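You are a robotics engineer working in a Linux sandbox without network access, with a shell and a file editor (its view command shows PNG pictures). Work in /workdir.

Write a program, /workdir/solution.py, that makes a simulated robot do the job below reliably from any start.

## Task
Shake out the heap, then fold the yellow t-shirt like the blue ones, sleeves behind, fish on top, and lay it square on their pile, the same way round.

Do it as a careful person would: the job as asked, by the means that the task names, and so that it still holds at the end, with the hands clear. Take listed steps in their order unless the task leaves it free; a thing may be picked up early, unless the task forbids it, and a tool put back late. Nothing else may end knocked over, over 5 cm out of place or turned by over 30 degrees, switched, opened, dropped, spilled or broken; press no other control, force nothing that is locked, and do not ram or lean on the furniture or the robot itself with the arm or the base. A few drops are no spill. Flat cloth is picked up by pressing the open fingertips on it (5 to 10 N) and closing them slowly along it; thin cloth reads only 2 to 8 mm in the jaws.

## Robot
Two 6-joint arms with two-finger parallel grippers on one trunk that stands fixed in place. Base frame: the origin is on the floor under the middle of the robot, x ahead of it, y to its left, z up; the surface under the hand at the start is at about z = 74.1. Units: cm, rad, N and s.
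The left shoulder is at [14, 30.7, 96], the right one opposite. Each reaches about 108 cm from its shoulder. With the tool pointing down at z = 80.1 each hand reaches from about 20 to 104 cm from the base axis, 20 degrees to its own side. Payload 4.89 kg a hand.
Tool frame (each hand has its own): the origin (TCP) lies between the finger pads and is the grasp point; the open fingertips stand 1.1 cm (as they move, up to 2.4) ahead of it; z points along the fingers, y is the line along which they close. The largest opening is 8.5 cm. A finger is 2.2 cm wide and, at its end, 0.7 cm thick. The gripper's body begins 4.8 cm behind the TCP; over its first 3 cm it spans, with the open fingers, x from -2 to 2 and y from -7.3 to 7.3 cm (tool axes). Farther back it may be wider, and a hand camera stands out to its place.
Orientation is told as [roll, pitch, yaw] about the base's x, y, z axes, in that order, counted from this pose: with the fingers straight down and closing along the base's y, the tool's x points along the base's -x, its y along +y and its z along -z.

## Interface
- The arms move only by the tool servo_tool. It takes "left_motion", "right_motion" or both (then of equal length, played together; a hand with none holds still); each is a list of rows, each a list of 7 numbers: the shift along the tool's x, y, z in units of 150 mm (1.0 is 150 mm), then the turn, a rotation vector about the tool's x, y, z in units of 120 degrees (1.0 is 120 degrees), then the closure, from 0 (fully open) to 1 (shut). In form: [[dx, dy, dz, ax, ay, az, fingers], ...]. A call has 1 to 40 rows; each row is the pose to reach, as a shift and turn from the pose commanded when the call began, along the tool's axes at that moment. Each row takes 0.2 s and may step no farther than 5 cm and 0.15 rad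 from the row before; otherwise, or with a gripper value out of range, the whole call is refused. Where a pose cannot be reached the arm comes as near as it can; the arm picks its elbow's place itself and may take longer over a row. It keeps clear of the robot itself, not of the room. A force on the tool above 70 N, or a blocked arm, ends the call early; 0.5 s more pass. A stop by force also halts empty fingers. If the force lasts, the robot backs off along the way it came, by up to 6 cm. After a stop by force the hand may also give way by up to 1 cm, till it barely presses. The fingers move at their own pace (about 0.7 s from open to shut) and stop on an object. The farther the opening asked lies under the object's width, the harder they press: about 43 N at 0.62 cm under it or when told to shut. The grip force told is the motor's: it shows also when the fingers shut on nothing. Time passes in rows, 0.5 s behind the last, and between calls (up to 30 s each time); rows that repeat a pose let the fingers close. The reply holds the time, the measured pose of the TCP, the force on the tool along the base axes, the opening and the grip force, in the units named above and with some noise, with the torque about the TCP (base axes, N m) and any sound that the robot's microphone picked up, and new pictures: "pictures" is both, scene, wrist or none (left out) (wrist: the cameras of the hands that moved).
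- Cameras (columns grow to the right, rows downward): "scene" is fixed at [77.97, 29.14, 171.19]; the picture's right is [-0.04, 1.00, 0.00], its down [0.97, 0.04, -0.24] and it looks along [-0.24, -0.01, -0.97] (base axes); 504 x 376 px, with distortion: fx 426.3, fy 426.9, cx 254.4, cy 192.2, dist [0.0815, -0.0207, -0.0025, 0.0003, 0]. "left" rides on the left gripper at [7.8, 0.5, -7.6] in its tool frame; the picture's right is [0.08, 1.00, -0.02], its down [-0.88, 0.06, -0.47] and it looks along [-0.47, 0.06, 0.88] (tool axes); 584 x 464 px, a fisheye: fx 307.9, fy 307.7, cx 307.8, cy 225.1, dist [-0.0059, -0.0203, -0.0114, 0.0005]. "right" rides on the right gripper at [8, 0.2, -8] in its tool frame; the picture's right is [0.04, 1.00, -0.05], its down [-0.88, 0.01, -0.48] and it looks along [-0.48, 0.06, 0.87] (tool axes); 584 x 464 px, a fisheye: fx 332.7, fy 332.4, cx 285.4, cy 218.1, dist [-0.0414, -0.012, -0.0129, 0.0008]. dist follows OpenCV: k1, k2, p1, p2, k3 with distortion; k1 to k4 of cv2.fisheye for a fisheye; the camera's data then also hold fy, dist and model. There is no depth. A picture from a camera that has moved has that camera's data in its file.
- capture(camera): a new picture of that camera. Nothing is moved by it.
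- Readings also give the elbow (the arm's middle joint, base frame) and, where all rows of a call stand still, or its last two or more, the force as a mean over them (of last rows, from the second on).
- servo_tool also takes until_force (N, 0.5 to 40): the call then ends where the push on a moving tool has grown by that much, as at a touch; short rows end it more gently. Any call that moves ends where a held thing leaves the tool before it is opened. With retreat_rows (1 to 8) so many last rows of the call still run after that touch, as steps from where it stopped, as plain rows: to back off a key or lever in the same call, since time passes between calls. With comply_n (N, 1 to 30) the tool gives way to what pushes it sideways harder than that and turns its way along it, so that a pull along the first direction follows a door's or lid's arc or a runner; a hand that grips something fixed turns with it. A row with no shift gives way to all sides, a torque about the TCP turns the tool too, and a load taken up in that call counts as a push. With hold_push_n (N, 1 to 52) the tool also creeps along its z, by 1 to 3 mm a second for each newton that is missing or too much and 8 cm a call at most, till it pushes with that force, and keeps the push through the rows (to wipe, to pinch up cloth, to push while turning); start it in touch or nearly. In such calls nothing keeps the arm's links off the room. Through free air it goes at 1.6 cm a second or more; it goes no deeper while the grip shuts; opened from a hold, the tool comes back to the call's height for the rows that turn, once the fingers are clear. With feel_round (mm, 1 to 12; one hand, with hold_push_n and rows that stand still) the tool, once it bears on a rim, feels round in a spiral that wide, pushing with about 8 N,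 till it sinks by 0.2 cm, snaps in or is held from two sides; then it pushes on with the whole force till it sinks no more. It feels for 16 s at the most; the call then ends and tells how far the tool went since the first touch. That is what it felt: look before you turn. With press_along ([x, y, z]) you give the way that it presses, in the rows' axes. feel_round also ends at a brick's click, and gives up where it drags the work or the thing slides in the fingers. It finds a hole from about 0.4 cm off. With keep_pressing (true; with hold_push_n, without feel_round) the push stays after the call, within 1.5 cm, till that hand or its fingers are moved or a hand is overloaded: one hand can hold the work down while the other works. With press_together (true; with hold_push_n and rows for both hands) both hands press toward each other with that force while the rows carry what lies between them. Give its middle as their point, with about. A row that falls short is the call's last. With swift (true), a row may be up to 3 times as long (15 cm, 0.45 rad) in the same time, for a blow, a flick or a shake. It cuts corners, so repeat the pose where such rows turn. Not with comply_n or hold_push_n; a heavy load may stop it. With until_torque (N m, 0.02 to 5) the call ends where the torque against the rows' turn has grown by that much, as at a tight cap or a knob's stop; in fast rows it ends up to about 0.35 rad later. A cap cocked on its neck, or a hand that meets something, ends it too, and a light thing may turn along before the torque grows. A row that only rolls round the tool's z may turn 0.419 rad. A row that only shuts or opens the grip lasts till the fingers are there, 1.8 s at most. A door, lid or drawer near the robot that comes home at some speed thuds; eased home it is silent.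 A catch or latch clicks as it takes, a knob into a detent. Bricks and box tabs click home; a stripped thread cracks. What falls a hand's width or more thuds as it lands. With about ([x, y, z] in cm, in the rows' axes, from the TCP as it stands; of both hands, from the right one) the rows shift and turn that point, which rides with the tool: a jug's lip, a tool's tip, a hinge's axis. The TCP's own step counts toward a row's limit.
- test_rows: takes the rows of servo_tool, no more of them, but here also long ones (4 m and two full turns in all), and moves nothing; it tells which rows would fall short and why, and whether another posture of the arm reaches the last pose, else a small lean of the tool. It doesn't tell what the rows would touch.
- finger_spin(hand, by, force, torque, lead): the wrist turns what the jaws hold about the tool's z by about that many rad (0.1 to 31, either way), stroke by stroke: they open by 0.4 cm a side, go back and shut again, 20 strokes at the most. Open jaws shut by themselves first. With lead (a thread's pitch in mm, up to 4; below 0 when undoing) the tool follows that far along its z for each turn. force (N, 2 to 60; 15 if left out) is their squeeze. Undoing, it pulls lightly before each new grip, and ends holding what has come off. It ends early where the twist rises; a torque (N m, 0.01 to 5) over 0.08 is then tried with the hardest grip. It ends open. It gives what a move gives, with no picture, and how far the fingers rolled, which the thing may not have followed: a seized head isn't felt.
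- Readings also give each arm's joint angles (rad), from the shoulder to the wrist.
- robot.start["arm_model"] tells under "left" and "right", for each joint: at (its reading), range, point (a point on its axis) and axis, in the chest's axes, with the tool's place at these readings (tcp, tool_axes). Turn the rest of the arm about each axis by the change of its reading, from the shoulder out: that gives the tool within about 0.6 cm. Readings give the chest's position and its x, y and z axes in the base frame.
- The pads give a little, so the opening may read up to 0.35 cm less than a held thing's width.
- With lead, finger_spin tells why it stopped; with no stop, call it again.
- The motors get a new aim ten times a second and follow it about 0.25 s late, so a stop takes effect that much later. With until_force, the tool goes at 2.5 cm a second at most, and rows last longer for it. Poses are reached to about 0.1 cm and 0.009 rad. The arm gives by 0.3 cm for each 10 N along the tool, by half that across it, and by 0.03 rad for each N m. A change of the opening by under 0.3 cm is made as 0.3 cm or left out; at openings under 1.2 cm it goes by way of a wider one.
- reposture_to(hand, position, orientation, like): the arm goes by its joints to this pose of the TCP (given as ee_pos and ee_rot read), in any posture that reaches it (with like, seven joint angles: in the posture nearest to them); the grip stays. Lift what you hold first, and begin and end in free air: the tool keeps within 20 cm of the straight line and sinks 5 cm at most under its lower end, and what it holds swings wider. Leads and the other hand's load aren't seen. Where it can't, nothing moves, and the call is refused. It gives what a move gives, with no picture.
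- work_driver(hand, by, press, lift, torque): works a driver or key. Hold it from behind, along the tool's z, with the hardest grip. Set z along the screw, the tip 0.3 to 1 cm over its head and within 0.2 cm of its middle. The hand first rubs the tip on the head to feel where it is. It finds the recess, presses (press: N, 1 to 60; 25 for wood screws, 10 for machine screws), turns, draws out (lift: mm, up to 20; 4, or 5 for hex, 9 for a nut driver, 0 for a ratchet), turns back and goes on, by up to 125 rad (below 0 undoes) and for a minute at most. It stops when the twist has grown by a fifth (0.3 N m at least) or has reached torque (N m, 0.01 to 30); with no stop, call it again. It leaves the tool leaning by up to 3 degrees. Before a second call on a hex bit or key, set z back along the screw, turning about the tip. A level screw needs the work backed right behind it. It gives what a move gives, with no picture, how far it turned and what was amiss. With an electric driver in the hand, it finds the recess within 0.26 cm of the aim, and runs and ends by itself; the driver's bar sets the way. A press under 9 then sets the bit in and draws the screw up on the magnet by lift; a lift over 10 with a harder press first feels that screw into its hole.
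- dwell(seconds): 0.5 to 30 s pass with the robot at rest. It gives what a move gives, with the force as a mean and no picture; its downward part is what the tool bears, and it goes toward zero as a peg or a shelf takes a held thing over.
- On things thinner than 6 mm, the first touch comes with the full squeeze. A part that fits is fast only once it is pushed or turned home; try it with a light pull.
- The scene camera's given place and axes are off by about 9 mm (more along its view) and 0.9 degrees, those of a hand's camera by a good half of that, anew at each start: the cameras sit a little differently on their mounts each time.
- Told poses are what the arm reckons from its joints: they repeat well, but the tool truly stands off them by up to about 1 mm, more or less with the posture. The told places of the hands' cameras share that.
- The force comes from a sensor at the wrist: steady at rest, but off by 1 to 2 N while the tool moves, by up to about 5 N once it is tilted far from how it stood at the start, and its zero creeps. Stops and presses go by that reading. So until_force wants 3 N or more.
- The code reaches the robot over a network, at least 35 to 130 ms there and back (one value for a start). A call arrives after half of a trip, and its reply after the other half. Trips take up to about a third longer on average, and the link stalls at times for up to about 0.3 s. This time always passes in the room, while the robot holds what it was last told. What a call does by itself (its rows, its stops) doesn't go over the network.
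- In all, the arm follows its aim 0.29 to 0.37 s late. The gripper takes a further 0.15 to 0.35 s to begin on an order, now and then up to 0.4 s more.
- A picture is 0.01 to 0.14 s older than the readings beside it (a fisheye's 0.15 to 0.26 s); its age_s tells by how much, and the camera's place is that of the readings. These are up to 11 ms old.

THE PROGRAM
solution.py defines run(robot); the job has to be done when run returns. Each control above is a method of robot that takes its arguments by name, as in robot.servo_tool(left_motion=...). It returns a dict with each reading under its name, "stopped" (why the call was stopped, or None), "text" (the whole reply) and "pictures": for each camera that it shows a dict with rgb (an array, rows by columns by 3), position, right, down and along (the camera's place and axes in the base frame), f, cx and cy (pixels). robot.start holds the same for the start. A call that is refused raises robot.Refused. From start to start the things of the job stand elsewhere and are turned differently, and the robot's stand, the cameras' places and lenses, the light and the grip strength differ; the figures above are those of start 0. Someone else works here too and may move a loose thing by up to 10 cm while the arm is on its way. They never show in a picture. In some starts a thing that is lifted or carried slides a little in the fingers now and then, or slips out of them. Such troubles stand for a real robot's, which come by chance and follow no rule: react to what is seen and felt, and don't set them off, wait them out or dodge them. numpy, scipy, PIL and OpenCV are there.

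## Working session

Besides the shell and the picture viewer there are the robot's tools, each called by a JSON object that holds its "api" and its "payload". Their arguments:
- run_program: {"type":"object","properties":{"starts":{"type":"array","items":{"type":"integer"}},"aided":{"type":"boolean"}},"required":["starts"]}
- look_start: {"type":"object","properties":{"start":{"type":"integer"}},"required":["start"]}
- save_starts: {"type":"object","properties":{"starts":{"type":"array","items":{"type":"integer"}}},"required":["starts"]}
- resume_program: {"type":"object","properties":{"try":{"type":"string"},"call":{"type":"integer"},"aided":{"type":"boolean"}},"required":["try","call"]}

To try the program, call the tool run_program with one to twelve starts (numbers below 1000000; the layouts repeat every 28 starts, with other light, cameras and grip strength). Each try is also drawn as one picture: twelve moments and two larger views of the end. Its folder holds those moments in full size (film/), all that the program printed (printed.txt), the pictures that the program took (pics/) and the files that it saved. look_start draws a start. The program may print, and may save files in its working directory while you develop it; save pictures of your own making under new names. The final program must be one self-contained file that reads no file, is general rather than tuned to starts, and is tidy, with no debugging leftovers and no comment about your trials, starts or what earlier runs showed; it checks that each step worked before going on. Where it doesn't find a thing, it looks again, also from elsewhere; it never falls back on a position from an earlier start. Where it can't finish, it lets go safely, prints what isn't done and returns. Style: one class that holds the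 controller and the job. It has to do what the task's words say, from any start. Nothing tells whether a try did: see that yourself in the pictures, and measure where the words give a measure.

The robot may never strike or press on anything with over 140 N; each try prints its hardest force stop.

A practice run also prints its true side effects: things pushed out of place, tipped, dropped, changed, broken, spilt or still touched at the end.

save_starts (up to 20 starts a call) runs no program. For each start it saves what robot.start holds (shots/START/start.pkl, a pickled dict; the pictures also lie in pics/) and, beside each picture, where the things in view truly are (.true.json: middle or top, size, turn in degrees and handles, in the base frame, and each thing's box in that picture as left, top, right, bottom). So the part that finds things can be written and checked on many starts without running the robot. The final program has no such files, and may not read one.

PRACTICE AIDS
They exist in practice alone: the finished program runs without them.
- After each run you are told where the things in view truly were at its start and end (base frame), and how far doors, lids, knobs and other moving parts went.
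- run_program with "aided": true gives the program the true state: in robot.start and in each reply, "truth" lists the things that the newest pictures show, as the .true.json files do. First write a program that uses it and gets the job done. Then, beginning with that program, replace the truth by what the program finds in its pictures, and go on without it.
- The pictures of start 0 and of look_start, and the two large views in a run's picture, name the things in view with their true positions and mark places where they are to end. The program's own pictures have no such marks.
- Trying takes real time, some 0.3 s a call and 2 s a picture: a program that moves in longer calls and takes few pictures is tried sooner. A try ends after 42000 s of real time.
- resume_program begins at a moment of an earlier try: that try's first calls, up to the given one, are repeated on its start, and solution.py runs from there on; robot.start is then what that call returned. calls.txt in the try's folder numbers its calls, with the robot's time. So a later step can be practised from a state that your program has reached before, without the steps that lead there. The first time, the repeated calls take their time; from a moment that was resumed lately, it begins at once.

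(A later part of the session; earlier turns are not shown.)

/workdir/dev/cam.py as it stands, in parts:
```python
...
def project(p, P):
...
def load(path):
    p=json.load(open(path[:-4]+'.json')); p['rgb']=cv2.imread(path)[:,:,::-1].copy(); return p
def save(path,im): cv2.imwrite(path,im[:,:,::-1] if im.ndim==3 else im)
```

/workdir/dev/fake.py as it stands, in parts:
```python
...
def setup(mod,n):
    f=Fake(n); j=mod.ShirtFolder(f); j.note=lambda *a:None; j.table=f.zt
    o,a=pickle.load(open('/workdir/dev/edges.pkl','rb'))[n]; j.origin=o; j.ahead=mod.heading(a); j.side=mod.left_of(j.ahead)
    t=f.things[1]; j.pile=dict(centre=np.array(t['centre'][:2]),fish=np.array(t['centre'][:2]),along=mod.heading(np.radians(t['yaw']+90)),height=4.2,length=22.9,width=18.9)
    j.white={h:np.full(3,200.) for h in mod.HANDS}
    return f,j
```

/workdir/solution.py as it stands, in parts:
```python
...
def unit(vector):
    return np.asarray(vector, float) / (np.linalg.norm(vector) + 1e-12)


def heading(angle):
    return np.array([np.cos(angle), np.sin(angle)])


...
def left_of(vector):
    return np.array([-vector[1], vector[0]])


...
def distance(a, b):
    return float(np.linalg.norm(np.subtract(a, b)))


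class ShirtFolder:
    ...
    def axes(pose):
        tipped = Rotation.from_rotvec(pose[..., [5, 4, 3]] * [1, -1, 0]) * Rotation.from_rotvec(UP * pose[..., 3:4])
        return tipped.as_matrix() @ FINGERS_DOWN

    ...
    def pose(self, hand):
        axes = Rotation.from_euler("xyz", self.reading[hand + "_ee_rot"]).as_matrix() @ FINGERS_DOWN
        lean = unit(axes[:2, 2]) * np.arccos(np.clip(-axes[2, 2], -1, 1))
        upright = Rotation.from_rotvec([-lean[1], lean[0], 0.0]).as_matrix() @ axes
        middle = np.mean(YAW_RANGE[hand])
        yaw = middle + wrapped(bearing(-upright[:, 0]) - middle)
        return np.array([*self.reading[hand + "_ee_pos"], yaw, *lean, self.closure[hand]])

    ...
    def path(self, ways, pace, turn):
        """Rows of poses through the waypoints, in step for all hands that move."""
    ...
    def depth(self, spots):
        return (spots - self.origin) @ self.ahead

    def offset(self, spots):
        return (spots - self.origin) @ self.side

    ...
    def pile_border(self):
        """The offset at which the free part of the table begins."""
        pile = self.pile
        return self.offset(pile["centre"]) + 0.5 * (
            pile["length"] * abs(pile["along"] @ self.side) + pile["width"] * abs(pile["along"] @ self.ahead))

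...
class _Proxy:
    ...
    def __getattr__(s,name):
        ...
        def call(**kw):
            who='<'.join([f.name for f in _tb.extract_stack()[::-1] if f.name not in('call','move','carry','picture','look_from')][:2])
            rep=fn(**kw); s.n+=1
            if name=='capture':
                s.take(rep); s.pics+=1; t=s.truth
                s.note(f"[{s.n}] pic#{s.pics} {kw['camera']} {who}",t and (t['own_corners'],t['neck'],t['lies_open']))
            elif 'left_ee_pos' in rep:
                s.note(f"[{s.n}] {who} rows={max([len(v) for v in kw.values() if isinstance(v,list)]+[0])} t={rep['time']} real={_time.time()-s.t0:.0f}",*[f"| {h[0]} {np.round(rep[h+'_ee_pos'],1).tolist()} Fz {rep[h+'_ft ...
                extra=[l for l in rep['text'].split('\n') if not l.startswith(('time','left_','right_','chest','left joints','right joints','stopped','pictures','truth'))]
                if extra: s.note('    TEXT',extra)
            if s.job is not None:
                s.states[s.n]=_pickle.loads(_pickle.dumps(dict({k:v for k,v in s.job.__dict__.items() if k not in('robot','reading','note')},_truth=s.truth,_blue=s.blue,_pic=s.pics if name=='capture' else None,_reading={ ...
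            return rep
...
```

View /workdir/v/a.png

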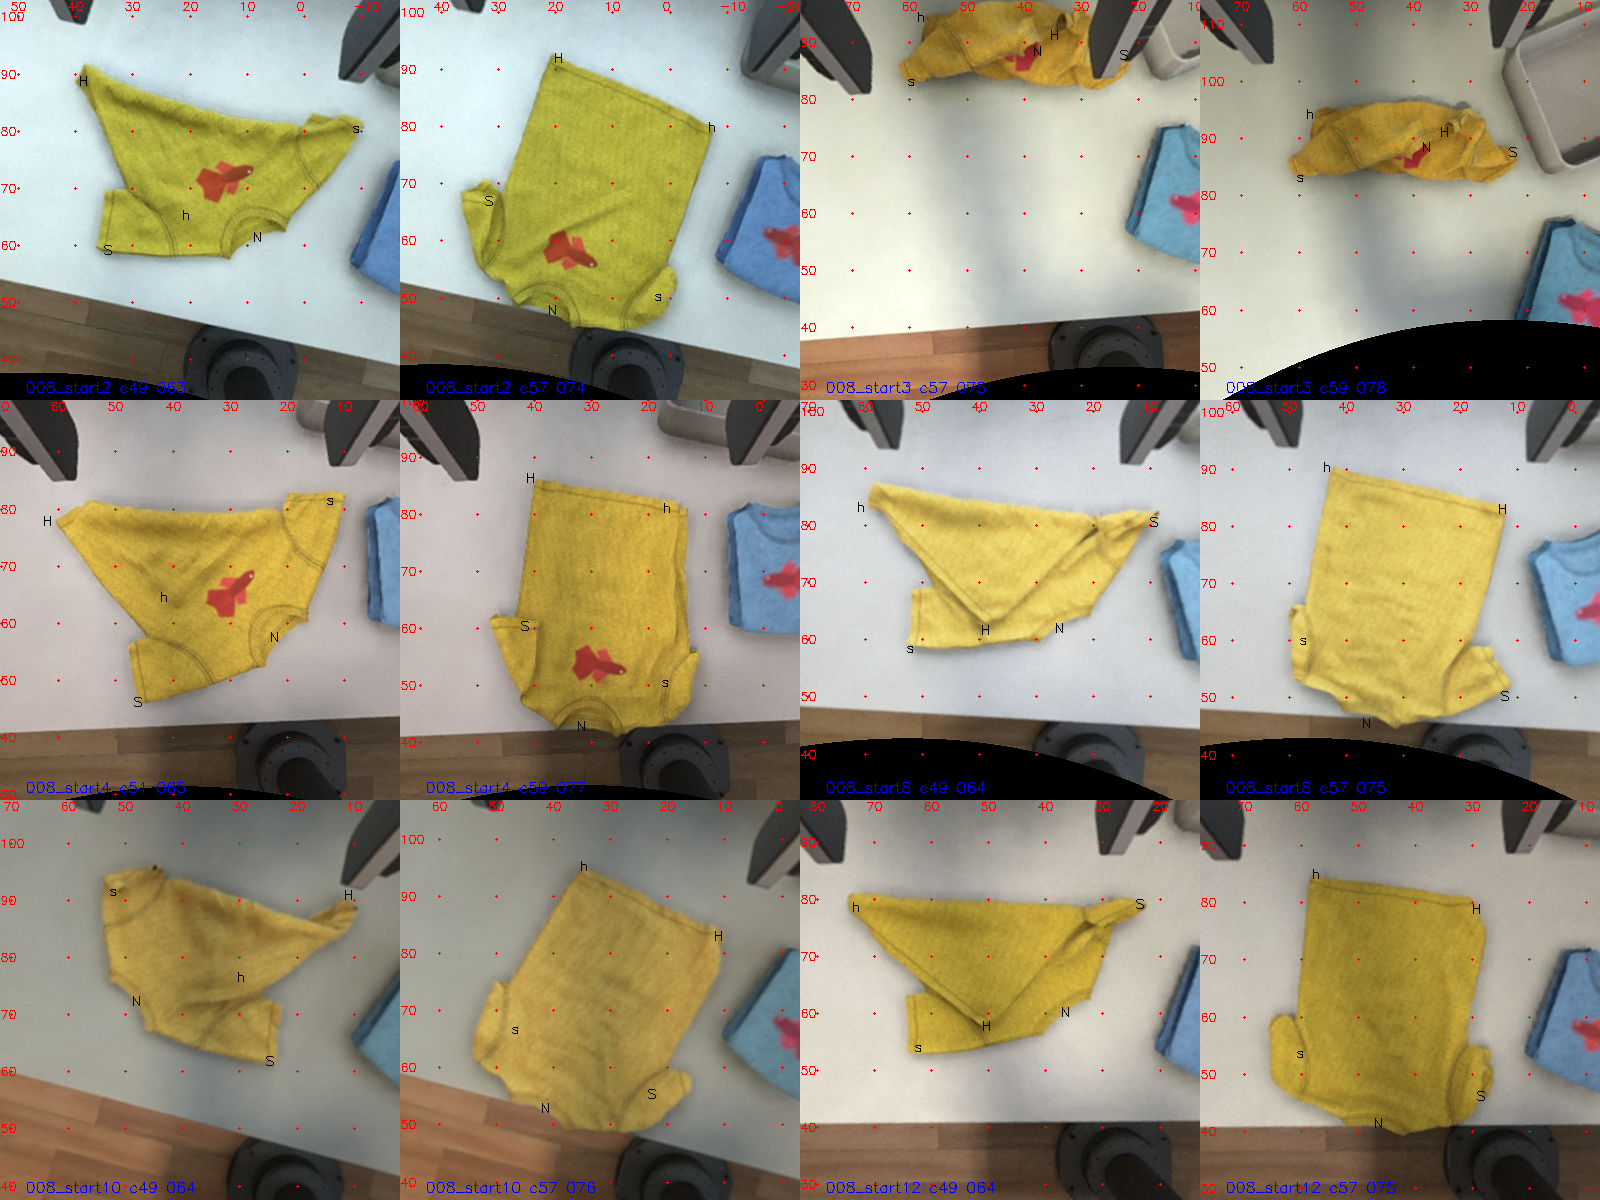

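View /workdir/v/b.png

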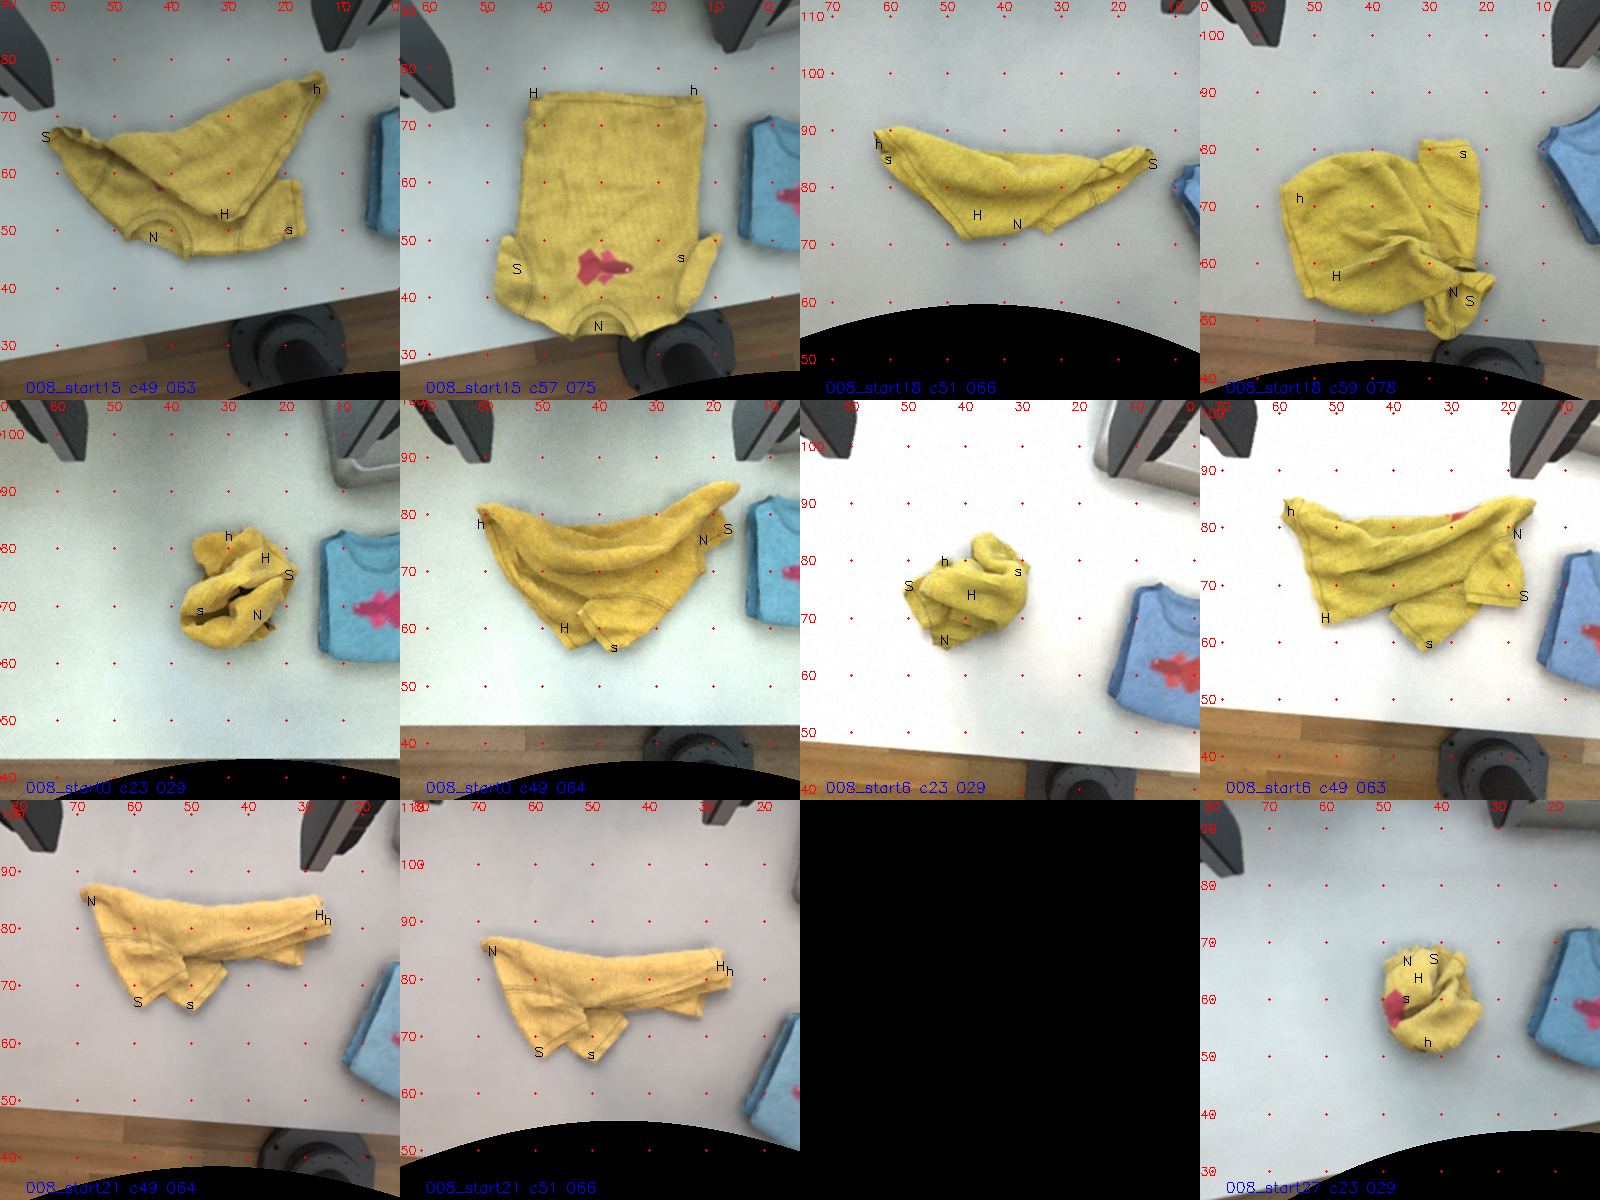

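```bash
cd /workdir && sed -n '/\[49\]/,$p' runs/008_start3/log.txt | cut -c1-330; echo; sed -n '/\[24\]/,$p' runs/008_start27/log.txt | cut -c1-260; for n in 0 6 18 21; do echo == $n; sed -n '/\[25\]/,/\[44\]/p' runs/008_start$n/log.txt | grep -E "^(tip|span|\[25|\[26|\[31|\[33|\[41|\[43|\[36)" | cut -c1-230; done
```

```text
[49] pic#17 left find_cloth<dev ([[76.3, 79.1, 74.0], [62.6, 56.9, 73.4], [76.0, 29.0, 74.9], [46.5, 63.8, 74.5]], [54.4, 40.4, 73.6], 0.71)
LAY 0 depths [39. 24. 35.  8.] 14.0 area 1021.0000000000002 fish 0.0
sh [array([49.31305028, 49.80612368]), array([62.37925499, 33.36354802])]
poses {'left': array([50.1 , 50.43, 75.52, -0.9 ,  0.  , -0.  ,  0.53]), 'right': array([63.4 , 33.52, 75.78,  2.04, -0.18,  0.36,  0.53])}
[50] pinch<dev rows=21 t=104.7 real=891 | l [50.0, 50.5, 84.5] Fz -0.1 gap 3.94 | r [63.6, 33.4, 84.6] Fz -0.8 gap 4.1 
[51] pinch<dev rows=13 t=108.1 real=934 | l [50.1, 50.4, 78.2] Fz -0.4 gap 0.27 | r [63.3, 33.6, 78.4] Fz -0.7 gap 0.39 
[52] dev<run rows=12 t=111.5 real=982 | l [72.6, 54.2, 125.2] Fz -1.0 gap 0.27 | r [69.9, 32.9, 125.3] Fz -0.2 gap 0.35 
[53] shake<dev rows=6 t=113.9 real=1014 | l [72.7, 54.2, 125.2] Fz -0.6 gap 0.27 | r [69.9, 33.0, 125.3] Fz 0.7 gap 0.35 
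[54] dev<run rows=22 t=115.9 real=1039 | l [88.5, 52.0, 116.2] Fz -0.7 gap 0.27 | r [84.5, 30.6, 116.8] Fz 1.3 gap 0.39 
    TEXT ['right hand out of reach, approached as far as the arm can: row 6 (row 6: joint 3 at its end (1 is at the shoulder); short by 1.3 cm and 0.035 rad)']
[55] let_go<dev rows=9 t=118.5 real=1063 | l [85.4, 52.4, 128.2] Fz 0.2 gap 3.47 | r [81.4, 31.0, 125.4] Fz 1.6 gap 3.47 
    TEXT ['right hand out of reach, approached as far as the arm can: row 9 (row 9: joint 3 at its end (1 is at the shoulder); short by 3.3 cm and 0.035 rad)']
[56] find_cloth<dev rows=22 t=124.1 real=1067 | l [65.3, 44.9, 117.2] Fz 0.0 gap 8.31 | r [48.0, -50.1, 105.4] Fz 0.2 gap 8.31 
[57] pic#18 left find_cloth<dev ([[94.3, 58.1, 73.8], [91.1, 34.8, 73.4], [87.6, 22.6, 74.5], [83.2, 59.8, 74.5]], [88.4, 37.8, 77.4], 0.29)
[58] find_cloth<dev rows=7 t=126.3 real=1069 | l [83.1, 42.9, 114.4] Fz -0.5 gap 8.31 | r [48.0, -50.0, 105.2] Fz 0.1 gap 8.31 
[59] pic#19 left find_cloth<dev ([[94.3, 58.1, 73.8], [91.1, 34.8, 73.4], [87.6, 22.6, 74.5], [83.2, 59.8, 74.5]], [88.4, 37.8, 77.4], 0.29)
FINAL 412.2800000000001 7.48

[24] dev<run rows=12 t=42.4 real=65 | l [59.0, 42.4, 92.8] Fz -0.2 gap 5.57 | r [56.4, -3.6, 109.6] Fz -0.9 gap 8.51 
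[25] dev<run rows=9 t=45.8 real=108 | l [58.9, 42.3, 84.9] Fz -0.4 gap 0.21 
[26] hang_by_two_ends<dev rows=14 t=49.3 real=154 | l [60.0, 26.2, 140.8] Fz -1.6 gap 0.21 | r [55.8, 2.6, 109.7] Fz -1.4 gap 8.51 
[27] pic#11 right take_lowest<hang_by_two_ends ([[53.9, 20.6, 105.6], [62.1, 21.4, 114.0], [65.9, 20.5, 124.4], [60.2, 28.4, 106.4]], [68.3, 25.8, 120.5], 0.15)
[28] take_lowest<hang_by_two_ends rows=3 t=50.6 real=171 | r [45.1, 7.4, 108.9] Fz -3.4 gap 8.51 
[29] pic#12 right take_lowest<hang_by_two_ends ([[54.0, 22.3, 105.3], [62.0, 22.1, 113.9], [65.8, 20.8, 124.2], [60.5, 29.9, 106.4]], [68.2, 26.3, 120.4], 0.14)
[30] take_lowest<hang_by_two_ends rows=3 t=51.9 real=186 | r [37.8, 16.8, 108.6] Fz -2.7 gap 8.51 
[31] pic#13 right take_lowest<hang_by_two_ends ([[53.7, 22.2, 105.3], [61.8, 22.0, 113.9], [65.8, 20.7, 124.3], [60.5, 29.5, 106.5]], [68.3, 26.1, 120.5], 0.14)
tip right [ 55.   23.1 105.9] -0.16466908665262522
[32] take_lowest<hang_by_two_ends rows=7 t=54.2 real=213 | r [55.3, 23.3, 105.8] Fz -2.9 gap 7.25 
[33] set_jaws<take_lowest rows=1 t=57.5 real=253 | r [55.3, 23.3, 105.8] Fz -2.3 gap 0.28 
[34] hang_by_two_ends<dev rows=6 t=59.4 real=286 | l [57.0, 42.0, 128.7] Fz 0.0 gap 0.21 | r [55.6, 20.7, 130.6] Fz -3.0 gap 0.28 
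[35] set_jaws<hang_by_two_ends rows=1 t=61.2 real=313 | l [57.1, 42.0, 128.7] Fz 0.3 gap 8.51 
[36] hang_by_two_ends<dev rows=16 t=65.4 real=366 | l [69.6, 48.2, 103.7] Fz 0.8 gap 8.51 | r [58.7, 24.8, 144.7] Fz -3.1 gap 0.28 
[37] pic#14 left take_lowest<hang_by_two_ends ([[57.3, 23.1, 144.6], [55.2, 21.3, 123.9], [65.8, 28.5, 102.0], [53.9, 20.6, 118.1]], [64.4, 25.8, 108.3], 0.11)
[38] take_lowest<hang_by_two_ends rows=3 t=66.8 real=384 | l [59.0, 50.2, 104.9] Fz 1.1 gap 8.51 
[39] pic#15 left take_lowest<hang_by_two_ends ([[57.3, 23.1, 144.6], [55.2, 21.6, 123.9], [65.6, 28.6, 102.0], [53.9, 20.9, 118.0]], [64.3, 26.1, 108.3], 0.11)
[40] take_lowest<hang_by_two_ends rows=3 t=68.2 real=402 | l [48.8, 47.5, 104.8] Fz 0.2 gap 8.51 
[41] pic#16 left take_lowest<hang_by_two_ends ([[57.3, 23.1, 144.6], [55.2, 21.5, 123.9], [66.0, 28.5, 102.0], [53.9, 20.7, 118.0]], [64.5, 26.0, 108.3], 0.12)
tip left [ 65.9  28.1 103.9] -1.0881402123602444
[42] take_lowest<hang_by_two_ends rows=8 t=70.6 real=432 | l [65.8, 27.6, 104.0] Fz 0.8 gap 7.25 
[43] set_jaws<take_lowest rows=1 t=72.9 real=463 | l [65.8, 27.7, 104.0] Fz 0.7 gap 0.0 
[44] take_lowest<hang_by_two_ends rows=4 t=74.4 real=483 | l [63.1, 41.9, 103.9] Fz 0.9 gap 8.49 
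[45] take_lowest<hang_by_two_ends rows=4 t=75.8 real=501 | l [48.8, 47.4, 104.8] Fz 0.5 gap 8.49 
[46] pic#17 left take_lowest<hang_by_two_ends ([[57.3, 23.0, 144.6], [54.9, 21.7, 123.9], [65.8, 27.8, 102.1], [53.4, 21.4, 118.0]], [64.0, 26.0, 108.2], 0.12)
[47] take_lowest<hang_by_two_ends rows=3 t=77.3 real=520 | l [59.0, 50.2, 105.0] Fz 0.6 gap 8.49 
[48] pic#18 left take_lowest<hang_by_two_ends ([[57.2, 23.0, 144.6], [55.2, 21.6, 123.8], [66.9, 27.3, 102.3], [53.4, 21.5, 117.9]], [64.7, 25.2, 108.4], 0.12)
[49] take_lowest<hang_by_two_ends rows=3 t=78.8 real=539 | l [69.6, 48.2, 105.2] Fz 0.8 gap 8.49 
[50] pic#19 left take_lowest<hang_by_two_ends ([[57.3, 23.0, 144.6], [55.1, 21.7, 123.8], [66.4, 27.3, 102.2], [53.5, 21.4, 117.9]], [64.4, 25.4, 108.3], 0.11)
tip left [ 66.4  28.2 104.3] -1.0860663404421107
[51] take_lowest<hang_by_two_ends rows=9 t=81.4 real=573 | l [66.5, 27.8, 104.2] Fz 0.8 gap 7.29 
[52] set_jaws<take_lowest rows=1 t=83.1 real=596 | l [66.5, 27.8, 104.2] Fz 0.8 gap 0.0 
[53] take_lowest<hang_by_two_ends rows=4 t=84.6 real=616 | l [63.6, 41.8, 104.2] Fz 0.9 gap 8.49 
[54] take_lowest<hang_by_two_ends rows=3 t=85.9 real=632 | l [69.6, 48.3, 104.8] Fz 1.1 gap 8.49 
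[55] pic#20 left take_lowest<hang_by_two_ends ([[57.3, 23.1, 144.5], [54.9, 21.5, 123.9], [66.3, 27.5, 102.2], [53.4, 21.5, 117.9]], [64.3, 25.7, 108.2], 0.12)
[56] take_lowest<hang_by_two_ends rows=3 t=87.2 real=650 | l [59.0, 50.2, 104.9] Fz 1.3 gap 8.49 
[57] pic#21 left take_lowest<hang_by_two_ends ([[57.3, 23.0, 144.6], [55.2, 21.7, 123.9], [66.6, 27.5, 102.3], [53.1, 21.6, 118.0]], [64.4, 25.4, 108.4], 0.11)
[58] take_lowest<hang_by_two_ends rows=3 t=88.5 real=667 | l [48.7, 47.5, 105.0] Fz 0.6 gap 8.49 
[59] pic#22 left take_lowest<hang_by_two_ends ([[57.3, 23.0, 144.6], [55.2, 21.9, 123.8], [66.5, 27.6, 102.3], [53.2, 21.5, 118.0]], [64.4, 25.5, 108.3], 0.11)
tip left [ 66.2  28.1 104. ] -1.0870651041719106
[60] take_lowest<hang_by_two_ends rows=8 t=90.9 real=698 | l [66.2, 27.7, 103.9] Fz 1.1 gap 7.29 
[61] set_jaws<take_lowest rows=1 t=92.8 real=724 | l [66.2, 27.7, 104.0] Fz 0.8 gap 0.0 
[62] take_lowest<hang_by_two_ends rows=4 t=94.3 real=742 | l [63.5, 41.9, 104.0] Fz 0.6 gap 8.49 
FAIL hang
== 0
[25] dev<run rows=9 t=46.9 real=98 | l [72.6, 29.4, 84.2] Fz 0.2 gap 0.35 
[26] hang_by_two_ends<dev rows=13 t=50.1 real=148 | l [67.3, 19.6, 140.1] Fz 1.7 gap 0.35 | r [60.6, -3.4, 109.1] Fz -0.5 gap 8.51 
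[31] pic#13 right take_lowest<hang_by_two_ends ([[80.0, 17.2, 127.5], [73.4, 13.7, 126.7], [75.7, 15.3, 111.8], [74.5, 23.9, 111.0]], [63.7, 17.3, 111.3], 0.15)
tip right [ 74.3  19.9 111.9] 0.33623791061435576
[33] set_jaws<take_lowest rows=1 t=60.4 real=324 | r [74.5, 20.3, 111.9] Fz -0.9 gap 0.32 
[36] hang_by_two_ends<dev rows=16 t=68.2 real=489 | l [78.3, 41.0, 103.0] Fz 2.4 gap 8.48 | r [65.9, 18.3, 144.1] Fz -0.9 gap 0.32 
[41] pic#16 left take_lowest<hang_by_two_ends ([[59.3, 19.7, 104.9], [68.4, 20.2, 116.6], [68.7, 16.0, 148.5], [68.3, 18.2, 119.2]], [69.6, 21.6, 141.5], 0.1)
tip left [ 59.5  20.8 106.8] -0.3165247416628018
[43] set_jaws<take_lowest rows=1 t=77.1 real=674 | l [59.8, 20.6, 106.8] Fz 5.2 gap 0.26 
span 37.79736763320959
== 6
[25] dev<run rows=9 t=46.4 real=119 | l [74.2, 38.5, 85.0] Fz -0.5 gap 0.87 
[26] hang_by_two_ends<dev rows=14 t=50.0 real=198 | l [68.4, 18.6, 140.8] Fz -1.9 gap 0.84 | r [61.3, -4.3, 109.8] Fz -2.1 gap 8.51 
[31] pic#13 right take_lowest<hang_by_two_ends ([[78.8, 23.8, 130.9], [70.7, 17.7, 137.6], [62.2, 20.8, 116.6], [79.7, 9.2, 113.5]], [70.0, 19.7, 110.7], 0.14)
tip right [ 70.1  17.  111.5] 0.49991745816849575
[33] set_jaws<take_lowest rows=1 t=62.3 real=461 | r [70.2, 17.4, 111.5] Fz -1.6 gap 0.36 
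[36] hang_by_two_ends<dev rows=16 t=69.9 real=615 | l [79.6, 39.7, 103.6] Fz 0.1 gap 8.51 | r [67.0, 17.2, 144.8] Fz -1.8 gap 0.36 
[41] pic#16 left take_lowest<hang_by_two_ends ([[76.3, 17.5, 107.9], [68.1, 20.9, 111.4], [65.6, 17.1, 133.0], [66.9, 16.0, 121.2]], [68.9, 18.9, 143.2], 0.12)
tip left [ 73.9  18.3 109. ] -1.056774687412982
[43] set_jaws<take_lowest rows=1 t=79.0 real=751 | l [73.9, 18.0, 109.0] Fz -1.0 gap 0.25 
span 36.397270502058255
== 18
[25] dev<run rows=9 t=48.0 real=91 | l [75.5, 28.2, 83.9] Fz -0.5 gap 0.53 
[26] hang_by_two_ends<dev rows=13 t=52.0 real=158 | l [71.1, 15.3, 139.8] Fz -1.3 gap 0.34 | r [62.8, -7.2, 108.8] Fz 0.4 gap 8.51 
[31] pic#13 right take_lowest<hang_by_two_ends ([[78.2, 14.2, 121.3], [77.4, 17.0, 122.6], [67.5, 12.6, 112.1], [81.6, 10.8, 117.2]], [74.2, 14.5, 116.6], 0.14)
tip right [ 66.6  11.3 114.3] 0.002740133111508563
[33] set_jaws<take_lowest rows=1 t=59.8 real=298 | r [66.9, 11.5, 114.2] Fz 1.5 gap 0.23 
[36] hang_by_two_ends<dev rows=17 t=67.8 real=438 | l [82.9, 36.1, 102.7] Fz 1.0 gap 8.51 | r [69.6, 13.9, 143.8] Fz 0.4 gap 0.23 
[41] pic#16 left take_lowest<hang_by_two_ends ([[69.1, 17.8, 99.5], [73.1, 10.7, 116.4], [69.8, 14.3, 140.8], [73.3, 14.9, 101.0]], [68.7, 11.8, 123.0], 0.11)
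tip left [ 69.9  17.1 101.3] -0.904956242657007
[43] set_jaws<take_lowest rows=1 t=79.2 real=623 | l [70.0, 16.7, 101.2] Fz 0.7 gap 0.42 
span 42.61446820036594
== 21
[25] dev<run rows=9 t=47.1 real=113 | l [74.2, 37.1, 83.3] Fz -1.2 gap 0.77 
[26] hang_by_two_ends<dev rows=14 t=50.6 real=194 | l [68.3, 18.2, 139.1] Fz -0.7 gap 0.77 | r [61.2, -4.8, 108.1] Fz 1.5 gap 8.51 
[31] pic#13 right take_lowest<hang_by_two_ends ([[73.0, 22.4, 113.4], [73.4, 18.6, 116.3], [74.7, 13.9, 126.7], [66.4, 21.5, 118.4]], [73.9, 9.2, 128.4], 0.13)
tip right [ 74.4  22.2 115.4] 0.09233644224684598
[33] set_jaws<take_lowest rows=1 t=60.6 real=424 | r [74.7, 22.5, 115.3] Fz 2.8 gap 0.24 
[36] hang_by_two_ends<dev rows=17 t=68.5 real=604 | l [79.8, 39.2, 102.0] Fz -2.0 gap 8.51 | r [66.9, 16.6, 143.1] Fz 1.6 gap 0.24 
[41] pic#16 left take_lowest<hang_by_two_ends ([[66.4, 16.2, 141.3], [66.8, 15.5, 145.8], [66.0, 21.8, 112.5], [59.8, 20.4, 117.4]], [70.3, 18.1, 105.0], 0.1)
tip left [ 69.8  20.  105.6] -1.0804775364822548
[43] set_jaws<take_lowest rows=1 t=76.1 real=729 | l [70.0, 19.6, 105.5] Fz -2.1 gap 0.33 
span 37.85977680863953
```

```bash
cd /workdir && cat > dev/off.py <<'EOF'
# offline access to a run's job state and pictures
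import sys,glob,pickle,re,json,importlib; sys.path.insert(0,'/workdir/dev'); sys.path.insert(0,'/workdir')
import numpy as np, cv2
from cam import load,save
import solution as S
_c={}
def run(r):
    r=r if r.startswith('runs') else 'runs/'+r
    if r not in _c:
        files=[f for f in sorted(glob.glob(r+'/pics/*.png')) if not f.split('/')[-1].startswith('000')]
        _c[r]=(pickle.load(open(r+'/states.pkl','rb')),files,open(r+'/log.txt').read())
    return _c[r]
def calls(r,pat):
    return [int(a) for a in re.findall(r'\[(\d+)\] pic#\d+ \w+ '+pat,run(r)[2])]
def at(r,n):
    st,files,_=run(r); s=st[n]; j=S.ShirtFolder.__new__(S.ShirtFolder); j.__dict__.update(s); j.reading=s['_reading']; j.note=lambda *a:None
    p=None
    if s['_pic']:
        f=files[len(files)-max(v['_pic'] or 0 for v in st.values())+s['_pic']-1]; p=load(f); h='left' if 'left' in f.split('/')[-1] else 'right'
        p=dict(p,hand=h,tool=j.axes(j.pose(h)),file=f)
    return j,p,s['_truth']
def view(j,p,mid,half,height=.7,N=600):
    st=(np.arange(N)+.5)*2*half/N; X,Y=np.meshgrid(mid[0]+half-st,mid[1]+half-st,indexing='ij')
    c,r,ok=j.project(p,np.dstack([X,Y,np.full_like(X,j.table+height)]))
    im=cv2.remap(p['rgb'],c.astype('f4'),r.astype('f4'),cv2.INTER_CUBIC); im[~ok]=0
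    px=lambda q:np.round(np.stack([(mid[1]+half-np.asarray(q)[...,1]),(mid[0]+half-np.asarray(q)[...,0])],-1)*N/2/half).astype(np.int32)
    return im,px
def tile(out,ims,n=4):
    n=min(n,len(ims)); ims=list(ims)
    while len(ims)%n: ims.append(ims[0]*0)
    save(out,np.vstack([np.hstack(ims[i:i+n]) for i in range(0,len(ims),n)]))
def fixz(j,h=3.45):
    j.mount_error=j.mount_error.copy(); j.mount_error[2]+=j.pile['height']-h; j.pile=dict(j.pile,height=h)
EOF
cat > dev/t3.py <<'EOF'
from off import *
ims=[]
for n in (8,15,12,4,2,10):
    r=f'008_start{n}'; c=calls(r,'find_cloth')[-1]; j,p,t=at(r,c); fixz(j)
    oc=np.array(t['own_corners'])[:,:2]; N=np.array(t['neck'][:2]); o=oc[:2].mean(0); e=S.unit(N-o); a=-S.left_of(e)
    print(n,'hem',S.distance(*oc[:2]),'len',S.distance(o,N),[((q-o)@a,(q-o)@e) for q in oc.round(1)])
    k=10; X,Y=np.meshgrid(np.arange(-28,28,1/k),np.arange(48,-4,-1/k)); P=o+X[...,None]*a+Y[...,None]*e
    cc,rr,ok=j.project(p,np.dstack([P,np.full_like(X,j.table+.5)])); im=cv2.remap(p['rgb'],cc.astype('f4'),rr.astype('f4'),cv2.INTER_CUBIC)
    for x in range(-25,26,5):
        cv2.putText(im,str(x),((x+28)*k-8,12),0,.4,(255,0,0),1)
        for y in range(0,46,5): cv2.circle(im,((x+28)*k,(48-y)*k),1,(255,0,0),-1); cv2.putText(im,str(y),(0,(48-y)*k+4),0,.4,(255,0,0),1)
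    for q in [*oc,N]: cv2.circle(im,(int(((q-o)@a+28)*k),int((48-(q-o)@e)*k)),3,(0,0,255),-1)
    ims.append(im)
tile('v/a.png',ims,3)
EOF
python3 dev/t3.py | sed 's/np.float64//g' | cut -c1-260
```

```text
8 hem 31.48205838251368 len 41.8516427395628 [((15.731282140990148), (-0.5538611744405244)), ((-15.731282140990142), (0.5538611744405105)), ((-22.88225592384432), (32.4680206331648)), ((13.686440065553565), (29.854503149976523))]
15 hem 28.20283673675398 len 41.09549853694442 [((-14.053607342925494), (-1.1602243967702341)), ((14.053607342925496), (1.1602243967702486)), ((14.848341587860817), (32.08623929490869)), ((-13.941186270923009), (28.015233808758055))]
12 hem 28.656761854752535 len 40.668323053698685 [((14.191758023509037), (-1.9739564843625104)), ((-14.191758023509037), (1.9739564843625104)), ((-17.589365537778793), (34.60992227639822)), ((14.39068434730453), (29.53287497038159))]
4 hem 24.438085031360377 len 40.97127042208968 [((-12.110681335682159), (1.6236987360814625)), ((12.110681335682157), (-1.6236987360814483)), ((11.12413638397359), (24.176819263722855)), ((-14.256209143201735), (32.048798742936235))]
2 hem 29.587328368745965 len 40.754907679934696 [((-14.77134986362334), (0.8122334679289878)), ((14.77134986362334), (-0.8122334679289878)), ((17.076471021982652), (26.95656946711389)), ((-16.72829209562022), (31.872664519358064))]
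10 hem 26.570848687988867 len 40.71968197321782 [((13.283870938770047), (-0.20315728412223039)), ((-13.283870938770038), (0.20315728412221865)), ((-15.492262449763262), (29.92895427821692)), ((10.844510040388553), (30.63917593513017))]
```

View /workdir/v/a.png

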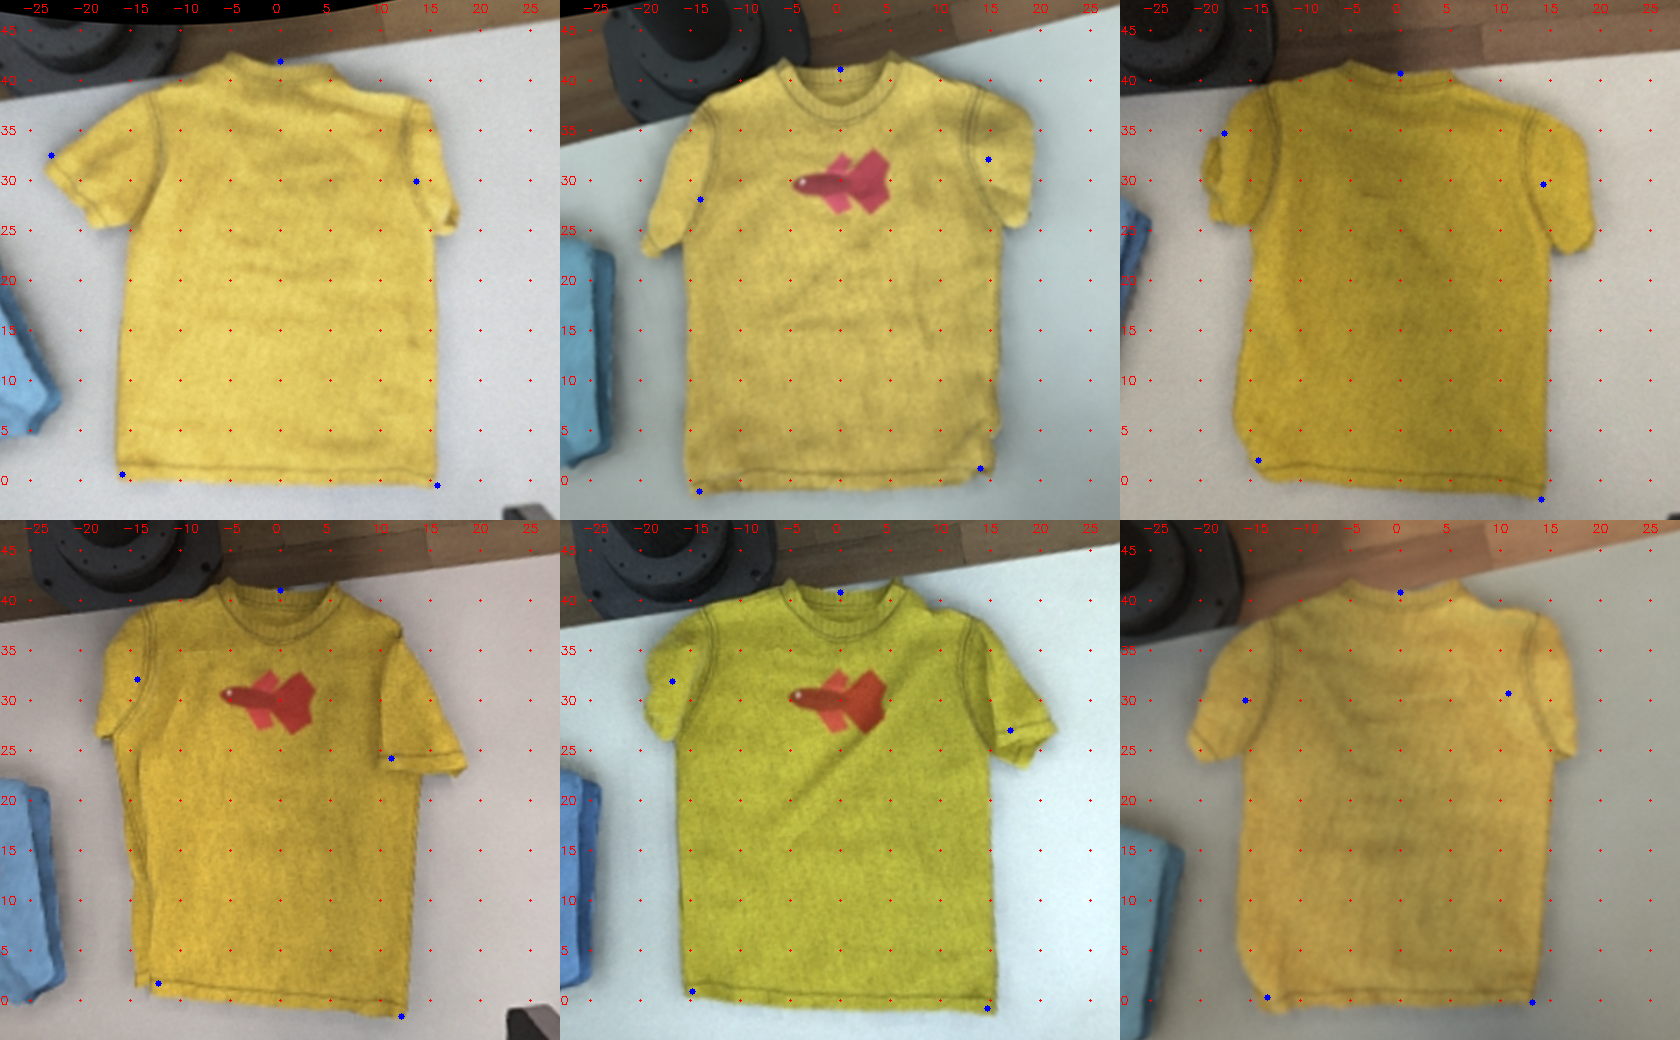

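```bash
cd /workdir && cat > dev/t4.py <<'EOF'
import sys; sys.path.insert(0,'dev'); sys.path.insert(0,'.')
import solution as S, numpy as np, cv2, json
from fake import *
from off import tile
ims=[]
for n in range(28):
    f,j=setup(S,n); k=2; im=np.full((170,250,3),255,'u1')
    px=lambda q:(int((130-j.offset(np.array(q[:2])))*k),int((75-j.depth(np.array(q[:2])))*k))
    cv2.line(im,(0,150),(250,150),(0,0,0))
    for t in f.things:
        c=np.array(t['centre'][:2]); a=S.heading(np.radians(t.get('yaw',0))); b=S.left_of(a)
        P=[px(c+i*a*t['size'][0]/2+m*b*t['size'][1]/2) for i,m in((1,1),(1,-1),(-1,-1),(-1,1))]
        cv2.polylines(im,[np.array(P)],True,(0,0,255) if 'blue' in t['name'] else (200,160,0) if 'yellow' in t['name'] else (120,120,120))
    for r in(91,97,102): cv2.circle(im,px(j.base['right']),r*k,(255,0,0))
    cv2.circle(im,px(j.base['left']),91*k,(0,160,0))
    for u in range(0,70,10):
        for v in range(10,130,10): im[(75-u)*k,(130-v)*k]=0
    cv2.putText(im,f"{n} vm{j.pile_border():.0f} R{j.depth(j.base['right'][:2]):.0f} L{j.depth(j.base['left'][:2]):.0f}",(2,165),0,.4,(0,0,0)); cv2.rectangle(im,(0,0),(249,169),(0,0,0)); ims.append(im)
tile('v/a.png',ims,6); print([t['name'] for t in f.things])
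EOF
python3 dev/t4.py
```

```text
Traceback (most recent call last):
  File "/workdir/dev/t4.py", line 12, in <module>
    P=[px(c+i*a*t['size'][0]/2+m*b*t['size'][1]/2) for i,m in((1,1),(1,-1),(-1,-1),(-1,1))]
                ~^^^^^^^^
KeyError: 'size'
```

View /workdir/v/a.png

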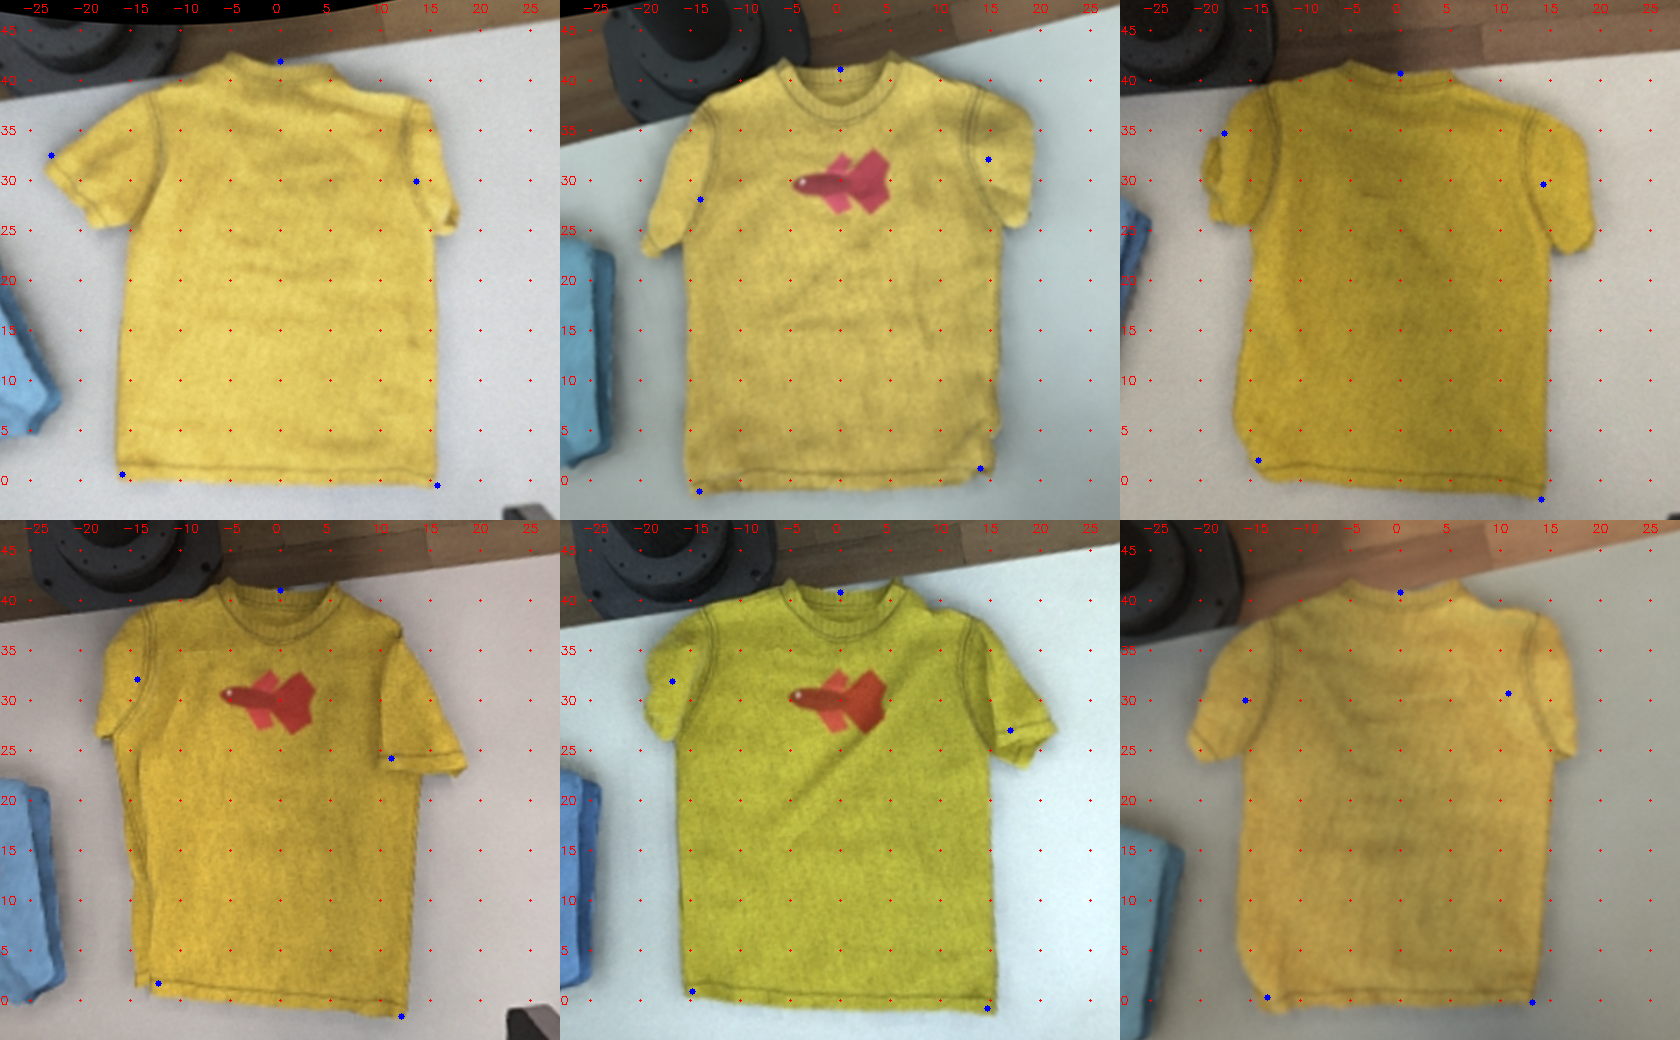

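```bash
cd /workdir && sed -i "s/    for t in f.things:/    for t in f.things:\n        t.setdefault('size',[18,18]); t.setdefault('centre',t.get('middle') or t.get('neck'))/" dev/t4.py && python3 dev/t4.py
```

```text
['yellow t-shirt', 'folded blue t-shirt', 'folded blue t-shirt']
```

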